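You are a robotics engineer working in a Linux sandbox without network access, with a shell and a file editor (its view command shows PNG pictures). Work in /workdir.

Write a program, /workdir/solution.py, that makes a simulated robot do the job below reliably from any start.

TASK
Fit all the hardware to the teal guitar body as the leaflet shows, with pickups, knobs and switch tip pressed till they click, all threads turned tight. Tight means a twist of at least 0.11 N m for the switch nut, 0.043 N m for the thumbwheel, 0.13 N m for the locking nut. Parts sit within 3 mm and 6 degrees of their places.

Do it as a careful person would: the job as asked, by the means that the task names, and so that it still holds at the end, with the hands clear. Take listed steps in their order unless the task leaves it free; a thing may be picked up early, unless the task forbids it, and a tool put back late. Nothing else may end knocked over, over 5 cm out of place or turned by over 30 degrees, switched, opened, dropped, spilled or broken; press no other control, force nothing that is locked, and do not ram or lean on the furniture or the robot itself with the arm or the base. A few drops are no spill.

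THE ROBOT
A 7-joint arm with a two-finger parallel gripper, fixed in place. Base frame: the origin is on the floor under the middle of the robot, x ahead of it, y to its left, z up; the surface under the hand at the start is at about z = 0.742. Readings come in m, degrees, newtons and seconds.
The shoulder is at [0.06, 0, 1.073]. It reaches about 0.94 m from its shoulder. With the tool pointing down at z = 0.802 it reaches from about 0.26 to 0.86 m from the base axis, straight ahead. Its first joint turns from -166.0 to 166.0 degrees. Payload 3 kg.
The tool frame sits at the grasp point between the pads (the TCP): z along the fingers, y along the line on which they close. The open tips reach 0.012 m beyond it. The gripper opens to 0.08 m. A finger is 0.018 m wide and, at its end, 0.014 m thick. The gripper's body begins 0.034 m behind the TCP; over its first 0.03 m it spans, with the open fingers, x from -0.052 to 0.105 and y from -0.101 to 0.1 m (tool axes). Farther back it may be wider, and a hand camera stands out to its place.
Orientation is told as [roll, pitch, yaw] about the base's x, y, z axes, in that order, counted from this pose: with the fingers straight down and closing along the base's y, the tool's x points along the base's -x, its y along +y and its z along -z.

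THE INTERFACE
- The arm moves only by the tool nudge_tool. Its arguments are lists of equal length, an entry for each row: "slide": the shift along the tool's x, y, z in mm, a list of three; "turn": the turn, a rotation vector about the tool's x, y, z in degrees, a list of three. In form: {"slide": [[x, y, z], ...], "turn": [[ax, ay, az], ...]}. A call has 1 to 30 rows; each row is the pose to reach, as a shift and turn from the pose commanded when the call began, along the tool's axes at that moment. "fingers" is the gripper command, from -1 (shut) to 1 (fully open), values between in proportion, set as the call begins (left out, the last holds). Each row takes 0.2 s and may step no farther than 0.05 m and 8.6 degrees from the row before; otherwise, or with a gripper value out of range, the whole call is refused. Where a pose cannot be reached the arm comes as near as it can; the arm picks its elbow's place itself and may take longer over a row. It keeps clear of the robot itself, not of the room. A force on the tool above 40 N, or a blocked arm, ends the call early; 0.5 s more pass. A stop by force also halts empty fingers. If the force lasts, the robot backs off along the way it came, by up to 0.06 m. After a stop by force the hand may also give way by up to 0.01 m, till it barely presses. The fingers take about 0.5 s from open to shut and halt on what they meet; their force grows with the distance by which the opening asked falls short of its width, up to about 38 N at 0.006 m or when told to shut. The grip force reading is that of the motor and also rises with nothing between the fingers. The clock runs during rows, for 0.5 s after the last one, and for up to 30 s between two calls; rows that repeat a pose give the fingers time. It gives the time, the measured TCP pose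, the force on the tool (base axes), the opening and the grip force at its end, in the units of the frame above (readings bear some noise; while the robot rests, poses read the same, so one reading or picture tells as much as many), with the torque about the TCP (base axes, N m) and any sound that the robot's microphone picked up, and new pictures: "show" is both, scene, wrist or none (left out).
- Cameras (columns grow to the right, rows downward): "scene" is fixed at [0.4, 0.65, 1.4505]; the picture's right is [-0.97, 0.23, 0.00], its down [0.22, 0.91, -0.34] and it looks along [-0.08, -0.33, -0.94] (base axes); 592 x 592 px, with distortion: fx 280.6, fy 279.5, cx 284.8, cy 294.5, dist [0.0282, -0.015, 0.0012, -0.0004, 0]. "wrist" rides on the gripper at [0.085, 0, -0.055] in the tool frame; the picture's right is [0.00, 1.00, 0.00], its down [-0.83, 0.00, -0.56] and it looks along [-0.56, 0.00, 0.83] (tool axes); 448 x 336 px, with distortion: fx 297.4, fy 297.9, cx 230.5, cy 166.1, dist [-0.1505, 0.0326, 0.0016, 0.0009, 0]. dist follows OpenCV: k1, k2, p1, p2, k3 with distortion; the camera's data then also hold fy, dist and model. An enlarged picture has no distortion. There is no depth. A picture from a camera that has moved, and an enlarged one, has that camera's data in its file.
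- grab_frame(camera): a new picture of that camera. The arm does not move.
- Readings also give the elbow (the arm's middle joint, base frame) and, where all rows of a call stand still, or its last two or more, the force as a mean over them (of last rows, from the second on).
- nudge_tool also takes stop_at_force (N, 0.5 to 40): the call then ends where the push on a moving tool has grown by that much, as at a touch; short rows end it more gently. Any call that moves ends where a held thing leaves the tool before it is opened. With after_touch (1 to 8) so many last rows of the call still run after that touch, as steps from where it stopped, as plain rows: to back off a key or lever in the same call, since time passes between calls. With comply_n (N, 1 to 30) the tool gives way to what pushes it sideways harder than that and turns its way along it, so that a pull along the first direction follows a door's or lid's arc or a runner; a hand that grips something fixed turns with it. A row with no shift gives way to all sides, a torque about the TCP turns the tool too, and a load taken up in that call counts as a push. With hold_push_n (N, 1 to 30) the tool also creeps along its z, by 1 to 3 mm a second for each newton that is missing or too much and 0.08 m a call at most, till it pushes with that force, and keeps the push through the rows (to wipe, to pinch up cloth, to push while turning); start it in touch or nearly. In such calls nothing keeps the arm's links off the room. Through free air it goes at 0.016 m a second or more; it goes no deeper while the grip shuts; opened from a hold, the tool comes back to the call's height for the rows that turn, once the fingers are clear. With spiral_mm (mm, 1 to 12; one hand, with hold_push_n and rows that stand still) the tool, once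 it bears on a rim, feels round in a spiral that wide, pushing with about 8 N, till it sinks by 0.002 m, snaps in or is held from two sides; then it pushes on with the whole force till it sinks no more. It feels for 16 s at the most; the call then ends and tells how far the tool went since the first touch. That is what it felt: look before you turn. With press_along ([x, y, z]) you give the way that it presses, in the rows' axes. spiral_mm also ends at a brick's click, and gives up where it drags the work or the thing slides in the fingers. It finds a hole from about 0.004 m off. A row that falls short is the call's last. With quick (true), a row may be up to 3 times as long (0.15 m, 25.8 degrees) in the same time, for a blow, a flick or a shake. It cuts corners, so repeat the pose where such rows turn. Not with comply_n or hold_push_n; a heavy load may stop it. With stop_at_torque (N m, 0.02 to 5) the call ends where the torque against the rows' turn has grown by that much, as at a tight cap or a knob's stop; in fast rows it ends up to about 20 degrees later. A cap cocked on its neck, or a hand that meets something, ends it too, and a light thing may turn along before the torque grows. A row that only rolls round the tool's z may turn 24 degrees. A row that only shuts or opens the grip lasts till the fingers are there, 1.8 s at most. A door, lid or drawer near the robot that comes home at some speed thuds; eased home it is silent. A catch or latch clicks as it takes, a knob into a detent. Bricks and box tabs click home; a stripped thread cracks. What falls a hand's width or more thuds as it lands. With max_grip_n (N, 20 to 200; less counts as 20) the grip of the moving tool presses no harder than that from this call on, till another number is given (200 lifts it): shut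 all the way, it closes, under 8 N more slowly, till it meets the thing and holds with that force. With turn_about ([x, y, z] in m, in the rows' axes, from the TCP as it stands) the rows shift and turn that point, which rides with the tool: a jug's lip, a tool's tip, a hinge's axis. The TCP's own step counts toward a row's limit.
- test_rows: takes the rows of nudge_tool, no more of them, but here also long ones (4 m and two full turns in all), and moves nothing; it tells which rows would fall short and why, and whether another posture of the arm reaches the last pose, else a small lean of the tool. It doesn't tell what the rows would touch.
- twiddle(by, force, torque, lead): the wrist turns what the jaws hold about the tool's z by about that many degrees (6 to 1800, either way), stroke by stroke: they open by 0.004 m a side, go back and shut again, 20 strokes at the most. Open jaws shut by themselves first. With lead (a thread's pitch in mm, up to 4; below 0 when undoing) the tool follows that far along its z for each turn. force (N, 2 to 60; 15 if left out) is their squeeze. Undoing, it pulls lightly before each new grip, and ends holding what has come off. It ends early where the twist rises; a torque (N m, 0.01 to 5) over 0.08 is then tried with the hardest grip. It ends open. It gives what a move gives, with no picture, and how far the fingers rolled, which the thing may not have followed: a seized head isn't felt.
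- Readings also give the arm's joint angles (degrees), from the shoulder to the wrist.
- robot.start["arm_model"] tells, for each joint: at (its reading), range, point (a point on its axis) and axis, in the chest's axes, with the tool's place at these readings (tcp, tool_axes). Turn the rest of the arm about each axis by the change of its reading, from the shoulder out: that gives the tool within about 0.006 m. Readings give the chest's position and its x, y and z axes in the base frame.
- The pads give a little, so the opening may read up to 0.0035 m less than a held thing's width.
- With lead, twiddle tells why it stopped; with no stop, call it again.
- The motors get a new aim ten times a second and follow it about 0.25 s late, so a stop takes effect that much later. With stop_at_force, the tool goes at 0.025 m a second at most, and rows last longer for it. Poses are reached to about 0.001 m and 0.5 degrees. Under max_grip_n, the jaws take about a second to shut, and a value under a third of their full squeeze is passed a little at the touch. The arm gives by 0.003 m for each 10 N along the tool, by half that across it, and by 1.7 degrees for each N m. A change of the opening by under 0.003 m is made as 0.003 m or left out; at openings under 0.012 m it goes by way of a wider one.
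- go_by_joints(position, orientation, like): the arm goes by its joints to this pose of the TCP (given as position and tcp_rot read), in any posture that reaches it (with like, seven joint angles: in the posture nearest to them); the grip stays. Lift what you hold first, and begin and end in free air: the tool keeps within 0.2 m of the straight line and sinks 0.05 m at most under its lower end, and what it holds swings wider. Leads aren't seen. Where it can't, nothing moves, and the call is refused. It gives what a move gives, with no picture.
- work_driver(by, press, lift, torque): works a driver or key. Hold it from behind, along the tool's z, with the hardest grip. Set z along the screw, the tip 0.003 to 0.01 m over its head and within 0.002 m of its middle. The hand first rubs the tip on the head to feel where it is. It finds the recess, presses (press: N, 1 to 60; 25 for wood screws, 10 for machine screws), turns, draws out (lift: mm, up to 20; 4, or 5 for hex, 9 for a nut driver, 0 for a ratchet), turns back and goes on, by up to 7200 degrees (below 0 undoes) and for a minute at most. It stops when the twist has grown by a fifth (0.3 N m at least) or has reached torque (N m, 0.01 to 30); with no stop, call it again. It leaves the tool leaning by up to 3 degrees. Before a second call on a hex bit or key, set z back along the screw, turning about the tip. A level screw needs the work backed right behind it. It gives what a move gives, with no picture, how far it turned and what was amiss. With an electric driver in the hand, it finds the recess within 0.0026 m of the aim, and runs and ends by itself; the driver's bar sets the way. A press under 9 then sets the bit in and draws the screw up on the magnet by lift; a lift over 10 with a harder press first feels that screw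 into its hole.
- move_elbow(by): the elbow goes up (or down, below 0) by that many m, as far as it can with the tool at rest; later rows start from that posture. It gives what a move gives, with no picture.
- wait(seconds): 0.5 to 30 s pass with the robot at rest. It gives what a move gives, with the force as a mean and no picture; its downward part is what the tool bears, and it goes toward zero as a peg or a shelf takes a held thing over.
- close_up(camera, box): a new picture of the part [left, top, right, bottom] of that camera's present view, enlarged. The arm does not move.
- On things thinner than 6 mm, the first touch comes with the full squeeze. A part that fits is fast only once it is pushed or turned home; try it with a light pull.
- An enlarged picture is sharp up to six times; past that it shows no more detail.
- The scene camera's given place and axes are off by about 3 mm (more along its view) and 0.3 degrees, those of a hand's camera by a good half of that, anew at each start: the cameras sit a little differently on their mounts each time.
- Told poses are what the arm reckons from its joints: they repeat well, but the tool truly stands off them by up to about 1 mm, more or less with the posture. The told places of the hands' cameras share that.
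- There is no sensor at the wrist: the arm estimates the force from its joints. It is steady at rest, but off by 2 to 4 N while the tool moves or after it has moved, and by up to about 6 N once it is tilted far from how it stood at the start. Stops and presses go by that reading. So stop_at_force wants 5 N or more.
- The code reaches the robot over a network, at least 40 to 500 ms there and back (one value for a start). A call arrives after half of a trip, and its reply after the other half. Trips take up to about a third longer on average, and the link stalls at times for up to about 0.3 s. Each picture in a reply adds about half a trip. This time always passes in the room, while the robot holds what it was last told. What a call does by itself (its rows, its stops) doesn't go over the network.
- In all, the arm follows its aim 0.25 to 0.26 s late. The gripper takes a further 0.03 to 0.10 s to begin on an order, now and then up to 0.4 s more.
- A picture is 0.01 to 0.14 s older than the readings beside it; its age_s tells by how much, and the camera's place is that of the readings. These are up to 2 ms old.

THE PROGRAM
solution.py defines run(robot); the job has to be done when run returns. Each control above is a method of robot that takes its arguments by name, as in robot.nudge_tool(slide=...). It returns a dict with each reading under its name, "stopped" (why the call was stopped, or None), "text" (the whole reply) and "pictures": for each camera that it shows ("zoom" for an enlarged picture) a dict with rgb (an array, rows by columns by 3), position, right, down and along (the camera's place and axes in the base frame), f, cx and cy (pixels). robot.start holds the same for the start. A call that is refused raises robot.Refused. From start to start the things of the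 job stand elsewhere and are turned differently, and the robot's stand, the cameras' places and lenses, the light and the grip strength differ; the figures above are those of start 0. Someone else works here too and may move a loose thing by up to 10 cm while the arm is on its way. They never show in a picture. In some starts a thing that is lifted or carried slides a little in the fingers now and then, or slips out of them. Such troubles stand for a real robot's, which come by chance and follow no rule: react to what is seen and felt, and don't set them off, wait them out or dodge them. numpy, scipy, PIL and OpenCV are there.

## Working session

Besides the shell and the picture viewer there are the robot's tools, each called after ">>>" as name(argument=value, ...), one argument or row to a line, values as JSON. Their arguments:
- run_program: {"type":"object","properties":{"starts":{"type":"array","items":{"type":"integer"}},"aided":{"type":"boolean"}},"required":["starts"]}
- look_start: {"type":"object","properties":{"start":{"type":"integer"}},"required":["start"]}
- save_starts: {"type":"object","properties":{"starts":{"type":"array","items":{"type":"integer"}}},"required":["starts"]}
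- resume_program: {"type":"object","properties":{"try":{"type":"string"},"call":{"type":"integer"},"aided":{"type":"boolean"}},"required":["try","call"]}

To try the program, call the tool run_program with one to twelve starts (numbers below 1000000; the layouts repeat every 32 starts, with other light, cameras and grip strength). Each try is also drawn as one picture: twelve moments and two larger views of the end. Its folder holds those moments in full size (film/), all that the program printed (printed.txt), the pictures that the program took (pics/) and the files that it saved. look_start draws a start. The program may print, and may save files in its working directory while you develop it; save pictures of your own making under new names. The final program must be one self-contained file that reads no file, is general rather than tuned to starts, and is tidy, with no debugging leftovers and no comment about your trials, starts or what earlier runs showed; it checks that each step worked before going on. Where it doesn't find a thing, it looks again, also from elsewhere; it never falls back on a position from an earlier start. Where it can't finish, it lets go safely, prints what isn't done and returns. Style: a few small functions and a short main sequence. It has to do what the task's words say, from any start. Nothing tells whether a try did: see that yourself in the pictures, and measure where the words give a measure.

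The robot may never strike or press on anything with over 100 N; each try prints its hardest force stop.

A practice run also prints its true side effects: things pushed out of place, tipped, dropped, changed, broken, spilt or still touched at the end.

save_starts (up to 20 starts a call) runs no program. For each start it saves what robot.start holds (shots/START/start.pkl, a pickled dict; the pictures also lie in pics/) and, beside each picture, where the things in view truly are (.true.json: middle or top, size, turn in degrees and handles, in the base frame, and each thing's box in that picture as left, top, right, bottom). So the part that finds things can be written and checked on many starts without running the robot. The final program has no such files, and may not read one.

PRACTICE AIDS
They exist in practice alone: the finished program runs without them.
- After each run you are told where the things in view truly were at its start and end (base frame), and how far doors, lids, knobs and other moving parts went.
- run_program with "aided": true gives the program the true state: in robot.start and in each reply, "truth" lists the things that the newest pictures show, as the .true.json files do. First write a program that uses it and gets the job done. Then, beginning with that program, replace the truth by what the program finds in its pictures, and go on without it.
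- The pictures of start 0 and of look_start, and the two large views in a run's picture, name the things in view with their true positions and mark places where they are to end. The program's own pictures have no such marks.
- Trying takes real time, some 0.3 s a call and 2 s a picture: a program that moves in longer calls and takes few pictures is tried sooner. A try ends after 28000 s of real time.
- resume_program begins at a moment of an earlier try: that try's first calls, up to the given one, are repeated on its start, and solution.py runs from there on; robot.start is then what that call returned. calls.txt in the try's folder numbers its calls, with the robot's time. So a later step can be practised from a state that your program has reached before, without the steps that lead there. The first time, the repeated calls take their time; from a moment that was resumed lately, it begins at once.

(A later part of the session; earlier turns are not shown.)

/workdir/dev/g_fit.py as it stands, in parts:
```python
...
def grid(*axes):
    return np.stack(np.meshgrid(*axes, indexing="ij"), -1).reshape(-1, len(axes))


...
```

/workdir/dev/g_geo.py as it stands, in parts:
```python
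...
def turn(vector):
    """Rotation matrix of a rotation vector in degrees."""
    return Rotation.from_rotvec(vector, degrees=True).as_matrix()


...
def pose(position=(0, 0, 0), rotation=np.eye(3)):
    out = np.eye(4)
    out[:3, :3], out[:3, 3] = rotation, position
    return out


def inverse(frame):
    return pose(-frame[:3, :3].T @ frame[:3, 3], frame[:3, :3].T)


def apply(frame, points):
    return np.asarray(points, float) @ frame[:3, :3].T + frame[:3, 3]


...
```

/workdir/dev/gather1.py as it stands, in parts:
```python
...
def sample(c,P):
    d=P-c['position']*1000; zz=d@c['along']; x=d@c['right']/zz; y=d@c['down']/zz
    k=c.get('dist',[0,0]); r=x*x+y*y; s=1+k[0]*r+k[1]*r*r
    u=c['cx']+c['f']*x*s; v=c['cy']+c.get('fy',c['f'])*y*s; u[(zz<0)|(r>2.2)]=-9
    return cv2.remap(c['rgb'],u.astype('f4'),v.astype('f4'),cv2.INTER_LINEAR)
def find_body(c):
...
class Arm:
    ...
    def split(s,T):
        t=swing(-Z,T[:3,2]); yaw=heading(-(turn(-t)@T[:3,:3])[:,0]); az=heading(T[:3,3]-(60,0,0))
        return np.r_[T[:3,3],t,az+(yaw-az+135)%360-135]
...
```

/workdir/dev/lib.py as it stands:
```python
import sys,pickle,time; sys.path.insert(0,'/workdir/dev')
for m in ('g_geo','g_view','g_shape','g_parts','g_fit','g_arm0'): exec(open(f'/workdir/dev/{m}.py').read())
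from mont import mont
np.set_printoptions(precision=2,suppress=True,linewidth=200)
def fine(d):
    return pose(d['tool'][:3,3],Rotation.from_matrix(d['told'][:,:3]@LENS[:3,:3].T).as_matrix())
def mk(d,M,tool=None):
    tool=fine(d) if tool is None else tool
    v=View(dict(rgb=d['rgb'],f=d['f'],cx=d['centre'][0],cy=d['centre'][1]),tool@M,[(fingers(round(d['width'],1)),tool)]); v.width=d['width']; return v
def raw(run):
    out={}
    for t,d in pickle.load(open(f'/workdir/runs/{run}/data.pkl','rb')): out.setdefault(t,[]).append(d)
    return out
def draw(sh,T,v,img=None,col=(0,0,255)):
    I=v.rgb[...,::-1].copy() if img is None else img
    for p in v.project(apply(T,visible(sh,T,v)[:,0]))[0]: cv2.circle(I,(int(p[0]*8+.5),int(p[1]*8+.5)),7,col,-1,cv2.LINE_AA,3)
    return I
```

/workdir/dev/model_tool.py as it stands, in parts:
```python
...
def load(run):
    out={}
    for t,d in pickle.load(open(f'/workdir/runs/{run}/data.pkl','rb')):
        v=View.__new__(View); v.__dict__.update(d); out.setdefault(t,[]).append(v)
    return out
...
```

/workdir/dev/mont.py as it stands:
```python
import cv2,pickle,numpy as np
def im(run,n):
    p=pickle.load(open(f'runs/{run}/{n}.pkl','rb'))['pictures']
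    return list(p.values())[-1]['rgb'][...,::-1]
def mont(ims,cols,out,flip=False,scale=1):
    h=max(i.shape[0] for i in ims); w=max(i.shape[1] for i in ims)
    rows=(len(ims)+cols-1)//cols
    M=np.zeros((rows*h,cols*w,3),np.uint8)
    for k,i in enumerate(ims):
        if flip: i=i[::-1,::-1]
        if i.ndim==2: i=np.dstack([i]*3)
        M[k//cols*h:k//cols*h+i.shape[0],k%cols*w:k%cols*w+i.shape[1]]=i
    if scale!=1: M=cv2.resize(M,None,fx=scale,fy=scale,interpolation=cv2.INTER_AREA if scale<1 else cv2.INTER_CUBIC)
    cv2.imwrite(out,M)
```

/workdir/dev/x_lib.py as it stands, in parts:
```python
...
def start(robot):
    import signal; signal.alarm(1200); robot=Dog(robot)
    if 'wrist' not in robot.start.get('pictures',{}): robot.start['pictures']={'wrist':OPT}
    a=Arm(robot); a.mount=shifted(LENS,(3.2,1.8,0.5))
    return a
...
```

>>> run_program(
  starts=[0,32,64,96,128],
  aided=true,
)

```text
start 0: the program ran to its end; ended at 383 s after 64 calls; force stops 0; side effects: none; picture: runs/014_start0/film.png
truly, at the start (base frame, m): small pickup ring middle [0.097, 0.592, 0.757], turned 45.0 degrees; large pickup ring middle [0.145, 0.64, 0.757], turned 45.0 degrees; switch washer middle [0.028, 0.588, 0.756], turned -45.0 degrees; bridge middle [0.706, 0.36, 0.751], turned -19.0 degrees; tailpiece middle [0.687, 0.257, 0.755], turned -135.0 degrees; spacer middle [0.47, 0.095, 0.745], turned 143.0 degrees; spacer middle [0.711, 0.288, 0.753], turned 55.0 degrees; neck pickup middle [0.189, 0.792, 0.76], turned 95.0 degrees; bridge pickup middle [0.194, 0.689, 0.761], turned 45.0 degrees; switch nut middle [0.065, 0.552, 0.758], turned -45.0 degrees; switch tip middle [0.015, 0.647, 0.745], turned 134.0 degrees; thumbwheel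 middle [0.554, 0.297, 0.758], turned -45.0 degrees; locking nut middle [0.578, 0.223, 0.755], turned -2.0 degrees; thumbwheel middle [0.519, 0.262, 0.758], turned -45.0 degrees; locking nut middle [0.554, 0.131, 0.755], turned 61.0 degrees; volume knob middle [0.512, 0.15, 0.755], turned 38.0 degrees
truly, at the end (base frame, m): small pickup ring middle [0.097, 0.592, 0.757], turned 45.0 degrees; large pickup ring middle [0.145, 0.64, 0.757], turned 45.0 degrees; switch washer middle [0.028, 0.588, 0.756], turned -45.0 degrees; bridge middle [0.706, 0.36, 0.751], turned -19.0 degrees; tailpiece middle [0.687, 0.257, 0.755], turned -135.0 degrees; spacer middle [0.711, 0.288, 0.753], turned 55.0 degrees; neck pickup middle [0.189, 0.792, 0.76], turned 95.0 degrees; bridge pickup middle [0.194, 0.689, 0.761], turned 45.0 degrees; switch nut middle [0.065, 0.552, 0.758], turned -45.0 degrees; switch tip middle [0.015, 0.647, 0.745], turned 134.0 degrees; thumbwheel middle [0.554, 0.297, 0.758], turned -45.0 degrees; locking nut middle [0.578, 0.223, 0.755], turned -2.0 degrees; thumbwheel middle [0.432, 0.422, 0.789], turned 61.0 degrees; locking nut middle [0.554, 0.131, 0.755], turned 61.0 degrees; tone knob middle [0.594, 0.174, 0.755], turned 137.0 degrees; guitar body middle [0.36, 0.444, 0.777], turned -45.0 degrees
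mount [2.84 1.54 0.29] [0.   0.01 0.01] 0.76
look peg [431.39 421.49 783.28] -45.0 0.2 0.53
look thumbwheel [518.34 261.08 757.09] -0.0 0.1 0.58
inhand thumbwheel [-0.34 -0.    8.01] was [-0.23  0.    8.21] turn [-0.32  0.2   0.  ] 0.7 w 18.4
touch err [  0.31  -0.05 -12.38] [ 0.19 -0.07  0.3 ] F [ 0.7 -1.4  0.7] tq [0.05, -0.05, 0.1] w 18.4 17.9 t 55.6 stopped in row 9: the force on the tool changed by as much a 
   centre height 9.218490958163443
stroke 196 [ 0.21  0.11 17.22] j7 68.8  F [ 2.4 -0.2  0.1] tq [0.13, 0.01, -0.12] w 18.1 22.1 t 58.1  
stroke 285 [ 0.51  0.01 16.52] j7 68.7  F [-0.6  0.  -0.3] tq [0.13, 0.14, -0.08] w 17.3 18.6 t 67.1  
stroke 286 [ 0.51  0.01 15.62] j7 68.6  F [ 0.8 -0.6  0.2] tq [0.08, 0.22, -0.05] w 18.1 17.7 t 75.1  
stroke 286 [ 0.41  0.11 15.72] j7 68.5  F [ 3.5 -1.8  0.4] tq [-0.01, 0.14, 0.2] w 18.1 18.1 t 83.1  
stroke 287 [ 0.41  0.01 15.32] j7 68.9  F [-0.6 -1.2  3.1] tq [0.08, 0.22, -0.17] w 17.3 18.4 t 92.3  
stroke 126 [ 0.31 -0.59 13.92] j7 -70.8  F [-1.1 -1.1 -0.4] tq [0.06, 0.09, -0.03] w 17.3 19.0 t 99.8 stopped in row 10: the torque grew by the amount asked; the  
spun 1466.5970329151064 46.1 [(46.0, 0.79)]
seat thumbwheel [0.26 0.06 6.62] 0.4 0.61
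thumbwheel 0.05 411.0 11   [(-4.0, 0.79)] 163.6
thumbwheel 0.12 293.0 4 the twist at the wrist rose to the torque asked for  [(61.0, 0.789)] 191.1
thumbwheel 0.2 301.0 5 the twist at the wrist rose to the torque asked for  [(61.0, 0.789)] 236.5
thumbwheel 0.3 175.0 4 the twist at the wrist rose to the torque asked for  [(61.0, 0.789)] 264.6
thumbwheel 0.5 720.0 8   [(61.0, 0.789)] 330.7
thumbwheel 0.9 720.0 6   [(61.0, 0.789)] 380.5
seat thumbwheel [ 0.09 -0.15  5.12] 0.6 0.64

start 32: the program ran to its end; ended at 393 s after 85 calls; force stops 0; side effects: none; picture: runs/014_start32/film.png
truly, at the start (base frame, m): small pickup ring middle [0.097, 0.592, 0.757], turned 45.0 degrees; large pickup ring middle [0.145, 0.64, 0.757], turned 45.0 degrees; switch washer middle [0.028, 0.588, 0.756], turned -45.0 degrees; bridge middle [0.706, 0.36, 0.751], turned -19.0 degrees; tailpiece middle [0.687, 0.257, 0.755], turned -135.0 degrees; spacer middle [0.47, 0.095, 0.745], turned 143.0 degrees; spacer middle [0.711, 0.288, 0.753], turned 55.0 degrees; neck pickup middle [0.189, 0.792, 0.76], turned 95.0 degrees; bridge pickup middle [0.194, 0.689, 0.761], turned 45.0 degrees; switch nut middle [0.065, 0.552, 0.758], turned -45.0 degrees; switch tip middle [0.015, 0.647, 0.745], turned 134.0 degrees; thumbwheel middle [0.554, 0.297, 0.758], turned -45.0 degrees; locking nut middle [0.578, 0.223, 0.755], turned -2.0 degrees; thumbwheel middle [0.519, 0.262, 0.758], turned -45.0 degrees; locking nut middle [0.554, 0.131, 0.755], turned 61.0 degrees; volume knob middle [0.512, 0.15, 0.755], turned 38.0 degrees
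truly, at the end (base frame, m): small pickup ring middle [0.085, 0.592, 0.757], turned 42.0 degrees; large pickup ring middle [0.145, 0.64, 0.757], turned 45.0 degrees; switch washer middle [0.028, 0.588, 0.756], turned -45.0 degrees; bridge middle [0.706, 0.36, 0.751], turned -19.0 degrees; tailpiece middle [0.687, 0.257, 0.755], turned -135.0 degrees; neck pickup middle [0.189, 0.792, 0.76], turned 95.0 degrees; bridge pickup middle [0.194, 0.689, 0.761], turned 45.0 degrees; switch nut middle [0.205, 0.471, 0.789], turned 16.0 degrees; switch tip middle [0.015, 0.647, 0.745], turned 134.0 degrees; thumbwheel middle [0.554, 0.297, 0.758], turned -45.0 degrees; locking nut middle [0.578, 0.223, 0.755], turned -2.0 degrees; locking nut middle [0.554, 0.131, 0.755], turned 61.0 degrees; volume knob middle [0.512, 0.15, 0.755], turned 38.0 degrees; tone knob middle [0.455, 0.172, 0.755], turned -45.0 degrees; volume knob middle [0.435, 0.115, 0.747], turned 21.0 degrees; tone knob middle [0.594, 0.174, 0.755], turned 136.0 degrees
mount [ 0.24 -1.78 -1.4 ] [ 0.   -0.01  0.01] 0.74
look peg [206.32 471.7  782.75] -45.0 0.0 0.38
look washer [ 29.   588.22 755.31] 0.0 0.1 0.54
inhand washer [-2.87 -0.   12.56] was [ 0.8   0.   15.28] turn [-0.75 -2.12 -0.05] 0.06 w 0.0
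touch err [-0.09  0.62 -0.7 ] [ 0.05 -0.02  0.43] F [0.  0.8 0.1] tq [-0.03, 0.07, 0.11] w 0.0 0.5 t 52.2 stopped in row 4: the force on the tool changed by as much a 
   centre height 24.39917305839026
seat washer [-0.1   0.23  0.06] 3.2 0.06
look switch nut [ 65.41 551.6  757.76] 0.0 0.1 0.61
inhand switch nut [ 0.3   0.   12.61] was [ 0.1   0.   12.64] turn [-0.14  0.15  0.58] 0.72 w 17.9
touch err [  0.23  -0.47 -16.16] [0.14 0.03 0.3 ] F [ 0.8 -0.7 -0.8] tq [0.12, 0.01, 0.17] w 17.9 17.8 t 87.6 stopped in row 11: the force on the tool changed by as much  
   centre height 11.636281326551057
inhand sn [ 0.2  -0.   12.57] was [ 0.3   0.   12.61] turn [ 0.09 -0.03 -1.01] 0.54 w 17.9
stroke 173 [ 0.18 -0.4  23.75] j7 99.0  F [ 0.9 -0.6 -0.4] tq [-0.15, 0.0, 0.07] w 17.9 17.9 t 90.2  
stroke 286 [-0.82 -0.2  22.85] j7 99.2  F [-3.3 -1.2 -0.4] tq [0.07, -0.09, 0.02] w 17.0 18.6 t 98.2  
stroke 287 [ 0.58 -0.4  21.75] j7 99.7  F [ 0.7 -3.9 -2. ] tq [0.21, 0.04, 0.07] w 16.9 17.3 t 105.8  
stroke 155 [ 0.38 -1.4  21.95] j7 -15.4  F [-0.2  0.7 -1.2] tq [-0.22, -0.04, 0.03] w 17.8 20.3 t 112.5  
spun 900.8002618043054 27.0 [(-155.0, 0.793)]
seat switch nut [-0.08  0.09  9.54] 0.2 0.61
seat switch nut [-0.05  0.08  9.58] 0.2 0.61
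switch nut 0.05 588.0 10   [(-25.0, 0.791)] 180.4
switch nut 0.12 672.0 6 the twist at the wrist rose to the torque asked for  [(24.0, 0.789)] 228.4
switch nut 0.2 49.0 2 the twist at the wrist rose to the torque asked for  [(16.0, 0.789)] 243.9
switch nut 0.3 363.0 5 the twist at the wrist rose to the torque asked for  [(16.0, 0.789)] 285.0
switch nut 0.5 558.0 7 it turns too hard, or the strokes slip, at about 0.42 N m  [(16.0, 0.789)] 342.9
switch nut 0.9 720.0 5   [(16.0, 0.789)] 390.8
seat switch nut [ 0.35 -0.27  3.81] 4.2 0.2

start 64: the program ran to its end; ended at 115 s after 61 calls; force stops 0; side effects: none; picture: runs/014_start64/film.png
truly, at the start (base frame, m): small pickup ring middle [0.097, 0.592, 0.757], turned 45.0 degrees; large pickup ring middle [0.145, 0.64, 0.757], turned 45.0 degrees; switch washer middle [0.028, 0.588, 0.756], turned -45.0 degrees; bridge middle [0.706, 0.36, 0.751], turned -19.0 degrees; tailpiece middle [0.687, 0.257, 0.755], turned -135.0 degrees; spacer middle [0.47, 0.095, 0.745], turned 143.0 degrees; spacer middle [0.711, 0.288, 0.753], turned 55.0 degrees; neck pickup middle [0.189, 0.792, 0.76], turned 95.0 degrees; bridge pickup middle [0.194, 0.689, 0.761], turned 45.0 degrees; switch nut middle [0.065, 0.552, 0.758], turned -45.0 degrees; switch tip middle [0.015, 0.647, 0.745], turned 134.0 degrees; thumbwheel middle [0.554, 0.297, 0.758], turned -45.0 degrees; locking nut middle [0.578, 0.223, 0.755], turned -2.0 degrees; thumbwheel middle [0.519, 0.262, 0.758], turned -45.0 degrees; locking nut middle [0.554, 0.131, 0.755], turned 61.0 degrees; volume knob middle [0.512, 0.15, 0.755], turned 38.0 degrees
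truly, at the end (base frame, m): small pickup ring middle [0.097, 0.592, 0.757], turned 45.0 degrees; large pickup ring middle [0.37, 0.433, 0.786], turned -45.0 degrees; switch washer middle [0.028, 0.588, 0.756], turned -45.0 degrees; bridge middle [0.706, 0.36, 0.751], turned -19.0 degrees; tailpiece middle [0.687, 0.257, 0.755], turned -135.0 degrees; spacer middle [0.711, 0.288, 0.753], turned 55.0 degrees; neck pickup middle [0.189, 0.792, 0.76], turned 95.0 degrees; bridge pickup middle [0.37, 0.432, 0.781], turned -45.0 degrees; switch nut middle [0.065, 0.552, 0.758], turned -45.0 degrees; switch tip middle [0.015, 0.647, 0.745], turned 134.0 degrees; thumbwheel middle [0.554, 0.297, 0.758], turned -45.0 degrees; locking nut middle [0.578, 0.223, 0.755], turned -2.0 degrees; thumbwheel middle [0.519, 0.262, 0.758], turned -45.0 degrees; locking nut middle [0.554, 0.131, 0.755], turned 61.0 degrees; volume knob middle [0.512, 0.15, 0.755], turned 38.0 degrees; tone knob middle [0.455, 0.172, 0.755], turned -45.0 degrees
mount [ 2.54 -0.34 -2.7 ] [-0.    0.    0.01] 0.75
look peg [369.72 432.1  783.64] -44.95 0.3 0.9
look bridge pickup [194.55 689.34 760.99] 45.1 0.2 0.67
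inhand bridge pickup [ 0.35 -0.01 16.98] was [ 0.62  0.   16.51] turn [-0.14 -0.2   0.04] 0.58 w 34.3
touch err [  0.13   0.51 -14.32] [-0.11  0.39  0.11] F [ 0.4  1.1 -2. ] tq [0.02, 0.28, 0.09] w 34.3 30.8 t 59.7 stopped in row 10: the force on the tool changed by as much  
   centre height -1.3177213052792922
inhand bp [ 0.5  -0.03 16.99] was [ 0.35 -0.01 16.98] turn [ 0.06 -0.11  0.01] 0.47 w 34.3
press 15 centre -1.32  F [-0.5 -0.1  0.1] tq [-0.02, 0.22, 0.09] w 34.3 31.0 t 62.1 stopped in row 6: the force on the tool changed by as much a 
press 25 centre -2.52  F [-1.3 -2.2 -2.8] tq [0.06, 0.18, 0.06] w 34.3 30.9 t 64.4 stopped in row 8: the force on the tool changed by as much a {'heard': 'snap'}
press 35 centre -2.52  F [-0.8 -3.7 -1. ] tq [0.08, 0.2, 0.07] w 34.3 31.3 t 67.4 stopped in row 11: the force on the tool changed by as much  
inhand bp [ 0.49 -0.03 16.98] was [ 0.35 -0.01 16.98] turn [ 0.   -0.28  0.06] 0.46 w 34.3
seat bridge pickup [-0.13 -0.01 -2.74] 0.2 0.58
look large ring [145.08 639.83 757.64] 45.08 0.1 0.79
inhand large ring [ 0.94 -0.03  9.35] was [0.68 0.   9.66] turn [-0.19  0.    0.62] 0.6 w 47.9
touch err [ -0.24   0.41 -12.4 ] [ 0.17 -0.02  0.  ] F [ 0.98 -0.11  2.81] tq [-0.03, 0.3, 0.13] w 47.9 18.4 t 110.3  
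   centre height 3.6011957062657984
seat large ring [-0.32  0.27  3.2 ] 0.3 0.61

start 96: the program ran to its end; ended at 167 s after 85 calls; force stops 0; side effects: none; picture: runs/014_start96/film.png
truly, at the start (base frame, m): small pickup ring middle [0.097, 0.592, 0.757], turned 45.0 degrees; large pickup ring middle [0.145, 0.64, 0.757], turned 45.0 degrees; switch washer middle [0.028, 0.588, 0.756], turned -45.0 degrees; bridge middle [0.706, 0.36, 0.751], turned -19.0 degrees; tailpiece middle [0.687, 0.257, 0.755], turned -135.0 degrees; spacer middle [0.47, 0.095, 0.745], turned 143.0 degrees; spacer middle [0.711, 0.288, 0.753], turned 55.0 degrees; neck pickup middle [0.189, 0.792, 0.76], turned 95.0 degrees; bridge pickup middle [0.194, 0.689, 0.761], turned 45.0 degrees; thumbwheel middle [0.554, 0.297, 0.758], turned -45.0 degrees; locking nut middle [0.578, 0.223, 0.755], turned -2.0 degrees; thumbwheel middle [0.519, 0.262, 0.758], turned -45.0 degrees; locking nut middle [0.554, 0.131, 0.755], turned 61.0 degrees; volume knob middle [0.512, 0.15, 0.755], turned 38.0 degrees; tone knob middle [0.455, 0.172, 0.755], turned -45.0 degrees; volume knob middle [0.435, 0.115, 0.747], turned 21.0 degrees
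truly, at the end (base frame, m): small pickup ring middle [0.097, 0.592, 0.757], turned 45.0 degrees; large pickup ring middle [0.145, 0.64, 0.757], turned 45.0 degrees; switch washer middle [0.028, 0.588, 0.756], turned -45.0 degrees; bridge middle [0.706, 0.36, 0.751], turned -19.0 degrees; tailpiece middle [0.687, 0.257, 0.755], turned -135.0 degrees; spacer middle [0.47, 0.095, 0.745], turned 143.0 degrees; bridge pickup middle [0.194, 0.689, 0.761], turned 45.0 degrees; switch nut middle [0.065, 0.552, 0.758], turned -45.0 degrees; switch tip middle [0.016, 0.641, 0.745], turned -130.0 degrees; locking nut middle [0.578, 0.223, 0.755], turned -2.0 degrees; thumbwheel middle [0.519, 0.262, 0.758], turned -45.0 degrees; locking nut middle [0.554, 0.131, 0.755], turned 61.0 degrees; volume knob middle [0.53, 0.394, 0.794], turned 34.0 degrees; tone knob middle [0.455, 0.172, 0.755], turned -45.0 degrees; volume knob middle [0.435, 0.115, 0.747], turned 21.0 degrees; tone knob middle [0.594, 0.174, 0.755], turned 136.0 degrees
] -0.0 0.1 0.58
inhand volume knob [-0.02 -0.01  9.97] was [0.04 0.   9.88] turn [-0.07  0.06  0.67] 0.59 w 23.8
touch err [  0.35   0.52 -10.41] [ 0.08 -0.09 -0.1 ] F [1.  2.2 1.1] tq [-0.16, 0.14, -0.03] w 23.7 30.4 t 57.6 stopped in row 9: the force on the tool changed by as much a 
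   centre height 10.589431294971746
press 15 centre 10.59  F [1.  2.5 0.7] tq [-0.14, 0.09, -0.11] w 23.7 30.1 t 59.6 stopped in row 6: the force on the tool changed by as much a 
press 25 centre 10.49  F [0.6 1.6 3.1] tq [-0.16, 0.1, -0.06] w 23.7 30.7 t 62.2 stopped in row 9: the force on the tool changed by as much a 
press 35 centre 10.39  F [-1.4 -1.4  6.5] tq [-0.17, 0.08, -0.07] w 23.7 30.0 t 65.4 stopped in row 12: the force on the tool changed by as much  
inhand k [ 0.47 -0.04  9.74] was [-0.02 -0.01  9.97] turn [ 0.19  0.57 -0.3 ] 0.54 w 23.7
seat volume knob [-0.05  0.06 10.38] 0.2 0.51
look tip [ 14.94 645.81 744.96] 44.55 90.2 0.47
z [ 0.47 -0.48 -0.74] x [ 0.52 -0.53  0.67] ax [-0.7   0.72 -0.  ]
tcp [  7.7  653.22 753.12]
tipdown err [-0.3   0.88  6.98] [-0.21  0.21 -0.08] F [-1.   3.5 -0.3] tq [-0.2, -0.14, -0.11] w 23.7 0.1 t 90.6 stopped in row 3: the force on the tool changed by as much a 
[99.5, 72.0, 3.8, 48.9, -24.5, 96.5, -26.9]
inhand tip [-4.65  0.05 16.65] was [-1.81  0.   18.75] turn [  1.21 -10.68  -0.98] 0.08 w 0.0
axis then [0.01 0.05 1.  ]
set err [-0.6   0.17 -2.68] [-0.26  0.03 -0.31] F [0.18 0.42 0.69] tq [0.03, 0.07, -0.03] w 0.0 9.9 t 107.4  
[-45.9, 62.9, 68.7, 156.1, -140.6, 48.1, 89.6]
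look tip [336.38 315.89 790.32] -45.0 0.0 0.02
look peg [205.42 471.22 782.79] -45.0 0.1 0.35
inhand switch tip [-0.36  0.11 11.11] was [-0.53  0.   10.88] turn [-0.31 -0.57 -0.01] 0.01 w 0.0
touch err [ 0.34 -1.01 -6.8 ] [-0.23  0.02 -0.2 ] F [-0.4  0.8  0.8] tq [-0.07, -0.18, 0.14] w 0.0 23.6 t 156.3 stopped in row 7: the force on the tool changed by as much a 
   centre height 25.994707692678617
press 12 centre 25.99  F [-0.3  0.7  1.6] tq [-0.1, -0.18, 0.13] w 0.0 23.3 t 157.9 stopped in row 4: the force on the tool changed by as much a 
press 20 centre 25.99  F [-0.6 -0.7  3.7] tq [-0.03, -0.16, 0.17] w 0.0 23.8 t 159.8 stopped in row 6: the force on the tool changed by as much a 
press 30 centre 26.09  F [0.1 0.9 1.3] tq [-0.03, -0.17, 0.16] w 0.0 23.4 t 162.2 stopped in row 8: the force on the tool changed by as much a 
inhand tip [-0.36  0.11 11.11] was [-0.36  0.11 11.11] turn [-0. -0.  0.] 0.0 w 0.0
seat switch tip [-0.17  0.02 28.57] 0.7 0.05

start 128: the program ran to its end; ended at 391 s after 59 calls; force stops 0; side effects: none; picture: runs/014_start128/film.png
truly, at the start (base frame, m): small pickup ring middle [0.097, 0.592, 0.757], turned 45.0 degrees; large pickup ring middle [0.145, 0.64, 0.757], turned 45.0 degrees; switch washer middle [0.028, 0.588, 0.756], turned -45.0 degrees; bridge middle [0.706, 0.36, 0.751], turned -19.0 degrees; tailpiece middle [0.687, 0.257, 0.755], turned -135.0 degrees; spacer middle [0.47, 0.095, 0.745], turned 143.0 degrees; spacer middle [0.711, 0.288, 0.753], turned 55.0 degrees; neck pickup middle [0.189, 0.792, 0.76], turned 95.0 degrees; bridge pickup middle [0.194, 0.689, 0.761], turned 45.0 degrees; switch nut middle [0.065, 0.552, 0.758], turned -45.0 degrees; switch tip middle [0.015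, 0.647, 0.745], turned 134.0 degrees; thumbwheel middle [0.554, 0.297, 0.758], turned -45.0 degrees; locking nut middle [0.578, 0.223, 0.755], turned -2.0 degrees; thumbwheel middle [0.519, 0.262, 0.758], turned -45.0 degrees; locking nut middle [0.554, 0.131, 0.755], turned 61.0 degrees; volume knob middle [0.512, 0.15, 0.755], turned 38.0 degrees
truly, at the end (base frame, m): small pickup ring middle [0.097, 0.592, 0.757], turned 45.0 degrees; large pickup ring middle [0.145, 0.64, 0.757], turned 45.0 degrees; switch washer middle [0.028, 0.588, 0.756], turned -45.0 degrees; bridge middle [0.706, 0.36, 0.751], turned -19.0 degrees; tailpiece middle [0.687, 0.257, 0.755], turned -135.0 degrees; spacer middle [0.711, 0.288, 0.753], turned 55.0 degrees; neck pickup middle [0.189, 0.792, 0.76], turned 95.0 degrees; bridge pickup middle [0.194, 0.689, 0.761], turned 45.0 degrees; switch nut middle [0.065, 0.552, 0.758], turned -45.0 degrees; switch tip middle [0.015, 0.647, 0.745], turned 134.0 degrees; thumbwheel middle [0.554, 0.297, 0.758], turned -45.0 degrees; locking nut middle [0.411, 0.331, 0.809], turned 106.0 degrees; thumbwheel middle [0.519, 0.262, 0.758], turned -45.0 degrees; guitar body middle [0.359, 0.443, 0.777], turned -45.0 degrees; parts board middle [0.564, 0.238, 0.749], turned -45.0 degrees; leaflet middle [0.533, 0.618, 0.882], turned -45.0 degrees
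mount [ 0.62 -0.43 -0.01] [ 0. -0.  0.] 0.75
look peg [411.61 331.73 783.52] -45.0 0.1 0.42
look locking nut [578.39 222.9  754.52] 0.0 0.0 0.4
inhand locking nut [ 0.5  -0.   12.67] was [-0.03  0.   13.08] turn [-0.4   0.11 -0.5 ] 0.53 w 17.0
touch err [ 0.12 -0.03 -3.39] [-0.17 -0.29  0.2 ] F [-0.2 -1.6  0.7] tq [0.17, -0.17, 0.09] w 17.0 15.9 t 57.9 stopped in row 5: the force on the tool changed by as much a 
   centre height 31.816783062104378
stroke 202 [-0.01 -0.13 44.08] j7 86.2  F [ 0.4 -1.   0.8] tq [0.06, 0.0, 0.03] w 17.0 16.2 t 60.7  
stroke 285 [-0.11 -0.03 43.18] j7 87.1  F [-0.3  0.6  4.3] tq [-0.05, -0.04, 0.13] w 17.0 16.2 t 69.1  
stroke 67 [ 0.39 -0.33 42.78] j7 -113.2  F [0.2 0.1 0.5] tq [-0.12, 0.1, 0.07] w 17.0 18.8 t 75.5 stopped in row 7: the torque grew by the amount asked; the c 
spun 554.102792583381 19.699999999999996 [(-89.0, 0.813)]
seat locking nut [ 0.17 -0.17 29.4 ] 0.4 0.51
locking nut 0.05 409.0 12   [(-137.0, 0.812)] 146.3
locking nut 0.12 720.0 5   [(-127.0, 0.81)] 187.9
locking nut 0.2 530.0 5 the twist at the wrist rose to the torque asked for  [(106.0, 0.809)] 237.2
locking nut 0.3 720.0 6   [(106.0, 0.809)] 288.7
locking nut 0.5 720.0 6   [(106.0, 0.809)] 338.9
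locking nut 0.9 720.0 6   [(106.0, 0.809)] 388.8
seat locking nut [-0.12 -0.58 25.36] 0.5 0.5
```

```bash
cd /workdir; cat /tmp/top.txt; for r in runs/014*; do stat -c '%y %n' $r/solution.py $r/o01* $r/printed.txt | cut -c12-19,36- | tr '\n' ' '; echo; done
```

```text
--
top - 03:42:57 up  9:16,  0 users,  load average: 0.19, 0.05, 0.01
Tasks: 95 total, 1 running, 94 sleep, 0 d-sleep, 0 stopped, 0 zombie
%Cpu(s):  1.4 us,  0.8 sy,  0.0 ni, 97.7 id,  0.0 wa,  0.0 hi,  0.1 si,  0.0 st 
MiB Mem :   3984.7 total,   3253.1 free,    694.9 used,    257.0 buff/cache     
MiB Swap:      0.0 total,      0.0 free,      0.0 used.   3289.8 avail Mem 

  PID USER      PR  NI    VIRT    RES    SHR S  %CPU  %MEM     TIME+ COMMAND
 2789 agent     20   0  516184 129368  49272 S   0.7   3.2   0:00.69 python3.13
 2769 agent     20   0  515300 128392  49180 S   0.7   3.1   0:00.65 python3.13
 2773 agent     20   0  516216 129344  49220 S   0.7   3.2   0:00.66 python3.13
 2786 agent     20   0  516220 129200  49056 S   0.7   3.2   0:00.68 python3.13
    1 root      10 -10   70128  16672   9996 S   0.4   0.4   1:40.28 process_a+
  439 root      20   0   20756  15028   5548 S   0.4   0.4   2:10.24 python3.13
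03:42:31 runs/014_start0/solution.py 03:43:04 runs/014_start0/o01_peg.png 03:51:19 runs/014_start0/printed.txt 
03:43:14 runs/014_start128/solution.py 03:43:47 runs/014_start128/o01_peg.png 03:51:58 runs/014_start128/printed.txt 
03:42:31 runs/014_start32/solution.py 03:43:02 runs/014_start32/o01_peg.png 03:51:34 runs/014_start32/printed.txt 
03:42:32 runs/014_start64/solution.py 03:43:06 runs/014_start64/o01_peg.png 03:45:37 runs/014_start64/printed.txt 
03:42:32 runs/014_start96/solution.py 03:43:03 runs/014_start96/o01_peg.png 03:46:37 runs/014_start96/printed.txt 
```

```bash
cd /workdir
cat > dev/truth.py <<'E'
import json,glob,pickle,numpy as np
def truth(s):
    out=[]
    for f in glob.glob(f'/workdir/shots/{s%32}/pics/*.true.json'):
        for t in json.load(open(f))['things']:
            if not any(t['name']==o['name'] and np.allclose(t['centre'],o['centre'],atol=.002) for o in out): out.append(t)
    return out
E
cat > dev/t5.py <<'E'
exec(open('/workdir/dev/lib.py').read()); from truth import truth
exec(open('/workdir/dev/gather1.py').read().split('class Arm')[0])
R={}; BB={}
for s in range(32):
    st=pickle.load(open(f'shots/{s}/start.pkl','rb')); sc,x,y,yaw=find_body(st['pictures']['scene']); T=truth(s)
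    w=[t for t in T if t['name']=='thumbwheel']; yaw=-90 if s in(6,21) else -45
    x,y=360+50*round((x-360)/50),444+50*round((y-444)/50)
    B=pose((x,y,0),turn(Z*yaw)); BB[s]=B
    print(s,x,y,np.round(st['position'],2),[apply(inverse(B),np.array(t['centre'])*1000)[:2].round().tolist() for t in w][:1],end=' | ' if s%2==0 else '\n')
    for t in T: R.setdefault(t['name'],[]).append(apply(inverse(B),np.array(t['centre'])*1000))
for k,v in R.items(): print(k,len(v),np.min(v,0).round(),np.max(v,0).round())
E
python3 dev/t5.py
```

```text
0 360 444 [0.2  0.38 1.08] [[241.0, 33.0]] | 1 360 394 [0.41 0.32 1.03] [[256.0, 18.0]]
2 460 394 [0.43 0.01 1.06] [[235.0, -2.0]] | 3 360 394 [0.51 0.2  1.07] [[206.0, 69.0]]
4 360 444 [0.32 0.46 1.08] [[241.0, 33.0]] | 5 360 344 [0.24 0.46 1.03] [[221.0, 4.0]]
6 560 44 [0.41 0.23 1.01] [[226.0, 42.0]] | 7 460 444 [0.47 0.1  1.  ] [[221.0, 13.0]]
8 410 444 [0.1  0.44 1.04] [[206.0, 48.0]] | 9 360 344 [0.39 0.13 1.09] [[221.0, 54.0]]
10 360 394 [0.16 0.37 1.  ] [[256.0, 18.0]] | 11 310 394 [0.16 0.49 1.07] [[192.0, 54.0]]
12 310 444 [0.04 0.5  0.99] [[227.0, 69.0]] | 13 360 394 [0.51 0.21 1.04] [[206.0, 69.0]]
14 360 394 [0.19 0.41 1.05] [[206.0, 69.0]] | 15 410 444 [0.04 0.47 1.07] [[206.0, 48.0]]
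16 310 494 [0.36 0.13 1.07] [[262.0, 33.0]] | 17 360 344 [0.44 0.31 1.03] [[221.0, 54.0]]
18 310 394 [0.01 0.43 1.02] [[192.0, 54.0]] | 19 310 444 [0.4  0.25 1.1 ] [[227.0, 19.0]]
20 410 344 [0.32 0.46 1.09] [[235.0, 69.0]] | 21 610 94 [0.43 0.29 1.07] [[226.0, 42.0]]
22 310 444 [0.05 0.47 1.09] [[227.0, 69.0]] | 23 360 394 [0.17 0.5  1.07] []
24 310 394 [0.47 0.24 1.03] [[241.0, 54.0]] | 25 460 194 [0.29 0.48 1.  ] [[244.0, 90.0]]
26 410 494 [0.35 0.34 1.07] [[242.0, 13.0]] | 27 410 394 [0.38 0.01 1.1 ] [[221.0, 34.0]]
28 360 344 [0.48 0.12 1.  ] [[221.0, 54.0]] | 29 410 394 [0.47 0.12 1.04] [[271.0, 33.0]]
30 310 394 [0.13 0.53 1.05] [] | 31 310 444 [0.04 0.41 1.01] [[227.0, 69.0]]
small pickup ring 32 [-356. -127.  757.] [-261.    9.  757.]
large pickup ring 32 [-355.  -59.  757.] [-261.   76.  757.]
switch washer 24 [-395. -178.  756.] [-308.  -37.  756.]
bridge 32 [ 254. -124.  746.] [396. 272. 761.]
tailpiece 32 [240.  -8. 747.] [377. 271. 762.]
spacer 52 [ 223. -208.  745.] [400. 301. 753.]
neck pickup 32 [-441.   47.  753.] [-260.  284.  761.]
bridge pickup 32 [-433.   26.  753.] [-265.  317.  761.]
switch nut 21 [-335. -177.  758.] [-255.  -77.  758.]
switch tip 23 [-421. -201.  745.] [-133.  223.  753.]
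thumbwheel 59 [191. -52. 758.] [271.  90. 758.]
locking nut 63 [ 224. -185.  747.] [398. 301. 755.]
volume knob 46 [ 201. -212.  747.] [387. 262. 755.]
tone knob 27 [ 219. -177.  747.] [380. 102. 755.]
guitar body 2 [-50.  21. 777.] [-21.  21. 777.]
parts board 2 [-340.   19.  749.] [-294.   47.  749.]
leaflet 1 [-51. 266. 882.] [-51. 266. 882.]<string>:8: RuntimeWarning: overflow encountered in cast
```

```bash
cd /workdir; cat > dev/t5.py <<'E'
exec(open('/workdir/dev/lib.py').read()); from truth import truth
exec(open('/workdir/dev/gather1.py').read().split('class Arm')[0])
R={}; BB={}
for s in range(32):
    st=pickle.load(open(f'shots/{s}/start.pkl','rb')); sc,x,y,yaw0=find_body(st['pictures']['scene']); T=truth(s)
    w=[t for t in T if t['name']=='thumbwheel']; yaw=-90 if s in(6,21) else -45; Rz=turn(Z*yaw)
    c=[np.array(t['centre'])*1000*(1,1,0)-Rz@(241,k,0) for t in w for k in (33,-16.5)]
    if len(w)==2: c=[(c[0]+c[1]+c[2]+c[3])/4]
    p=min(c,key=lambda p:np.hypot(p[0]-x,p[1]-y)) if c else np.array([x,y,0])
    B=pose(p,Rz); BB[s]=B
    print(s,len(w),apply(inverse(B),(60,0,0))[:2].round(),round(np.hypot(p[0]-x,p[1]-y)),(yaw0-yaw+180)%360-180,end=' | ' if s%4<3 else '\n')
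    for t in T: R.setdefault(t['name'],[]).append(apply(inverse(B),np.array(t['centre'])*1000))
for k,v in R.items(): print(k,len(v),np.min(v,0).round(),np.max(v,0).round())
pickle.dump(BB,open('dev/bodies.pkl','wb'))
ims=[]
for s in (0,2,3,7,12,14,19,21,22,25):
    st=pickle.load(open(f'shots/{s}/start.pkl','rb')); G=grid(np.arange(420,-300,-2.),np.arange(-760,-100,2.)); P=apply(BB[s],np.c_[G[:,1],G[:,0],np.full(len(G),745)]).reshape(360,330,3)
    ims.append(sample(st['pictures']['scene'],P)[...,::-1])
mont(ims,5,'v/a.png')
E
python3 dev/t5.py 2>/dev/null
```

```text
0 2 [ 102. -526.] 1 0 | 1 2 [  51. -476.] 5 0 | 2 2 [   1. -526.] 9 0 | 3 2 [ 102. -526.] 44 0
4 2 [ 102. -526.] 15 3 | 5 1 [  51. -476.] 14 3 | 6 2 [  59. -509.] 34 3 | 7 2 [  51. -577.] 4 0
8 2 [ 101. -576.] 29 3 | 9 2 [  51. -476.] 28 0 | 10 2 [  51. -476.] 2 0 | 11 2 [ 152. -476.] 34 0
12 2 [ 151. -526.] 34 0 | 13 2 [ 102. -526.] 39 0 | 14 2 [ 102. -526.] 35 0 | 15 2 [ 101. -576.] 29 0
16 2 [ 151. -526.] 5 0 | 17 2 [  51. -476.] 28 3 | 18 2 [ 152. -476.] 49 0 | 19 2 [ 152. -476.] 1 0
20 2 [   1. -526.] 28 3 | 21 2 [ 109. -559.] 16 3 | 22 2 [ 151. -526.] 39 0 | 23 0 [  39. -491.] 0 0
24 2 [ 101. -476.] 19 0 | 25 2 [-149. -476.] 49 3 | 26 2 [ 101. -576.] 9 0 | 27 2 [  51. -526.] 10 0
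28 2 [  51. -476.] 8 0 | 29 2 [   1. -526.] 3 0 | 30 0 [ 117. -463.] 0 0 | 31 2 [ 151. -526.] 39 0
small pickup ring 32 [-326. -107.  757.] [-291.  -12.  757.]
large pickup ring 32 [-326.  -38.  757.] [-291.   56.  757.]
switch washer 24 [-374. -158.  756.] [-336.  -58.  756.]
bridge 32 [ 277. -110.  746.] [381. 230. 761.]
tailpiece 32 [276.  -2. 747.] [378. 235. 762.]
spacer 52 [ 246. -188.  745.] [374. 280. 753.]
neck pickup 32 [-426.   47.  753.] [-270.  268.  761.]
bridge pickup 32 [-395.   44.  753.] [-267.  261.  761.]
switch nut 21 [-319. -157.  758.] [-285.  -64.  758.]
switch tip 23 [-398. -190.  745.] [-113.  203.  753.]
thumbwheel 59 [241. -17. 758.] [241.  34. 758.]
locking nut 63 [ 255. -185.  747.] [382. 278. 755.]
volume knob 46 [ 236. -182.  747.] [365. 261. 755.]
tone knob 27 [ 254. -185.  747.] [367.  81. 755.]
guitar body 2 [-35.  -0. 777.] [ -0.  13. 777.]
parts board 2 [-325.   11.  749.] [-322.   46.  749.]
leaflet 1 [-36. 258. 882.] [-36. 258. 882.]
```

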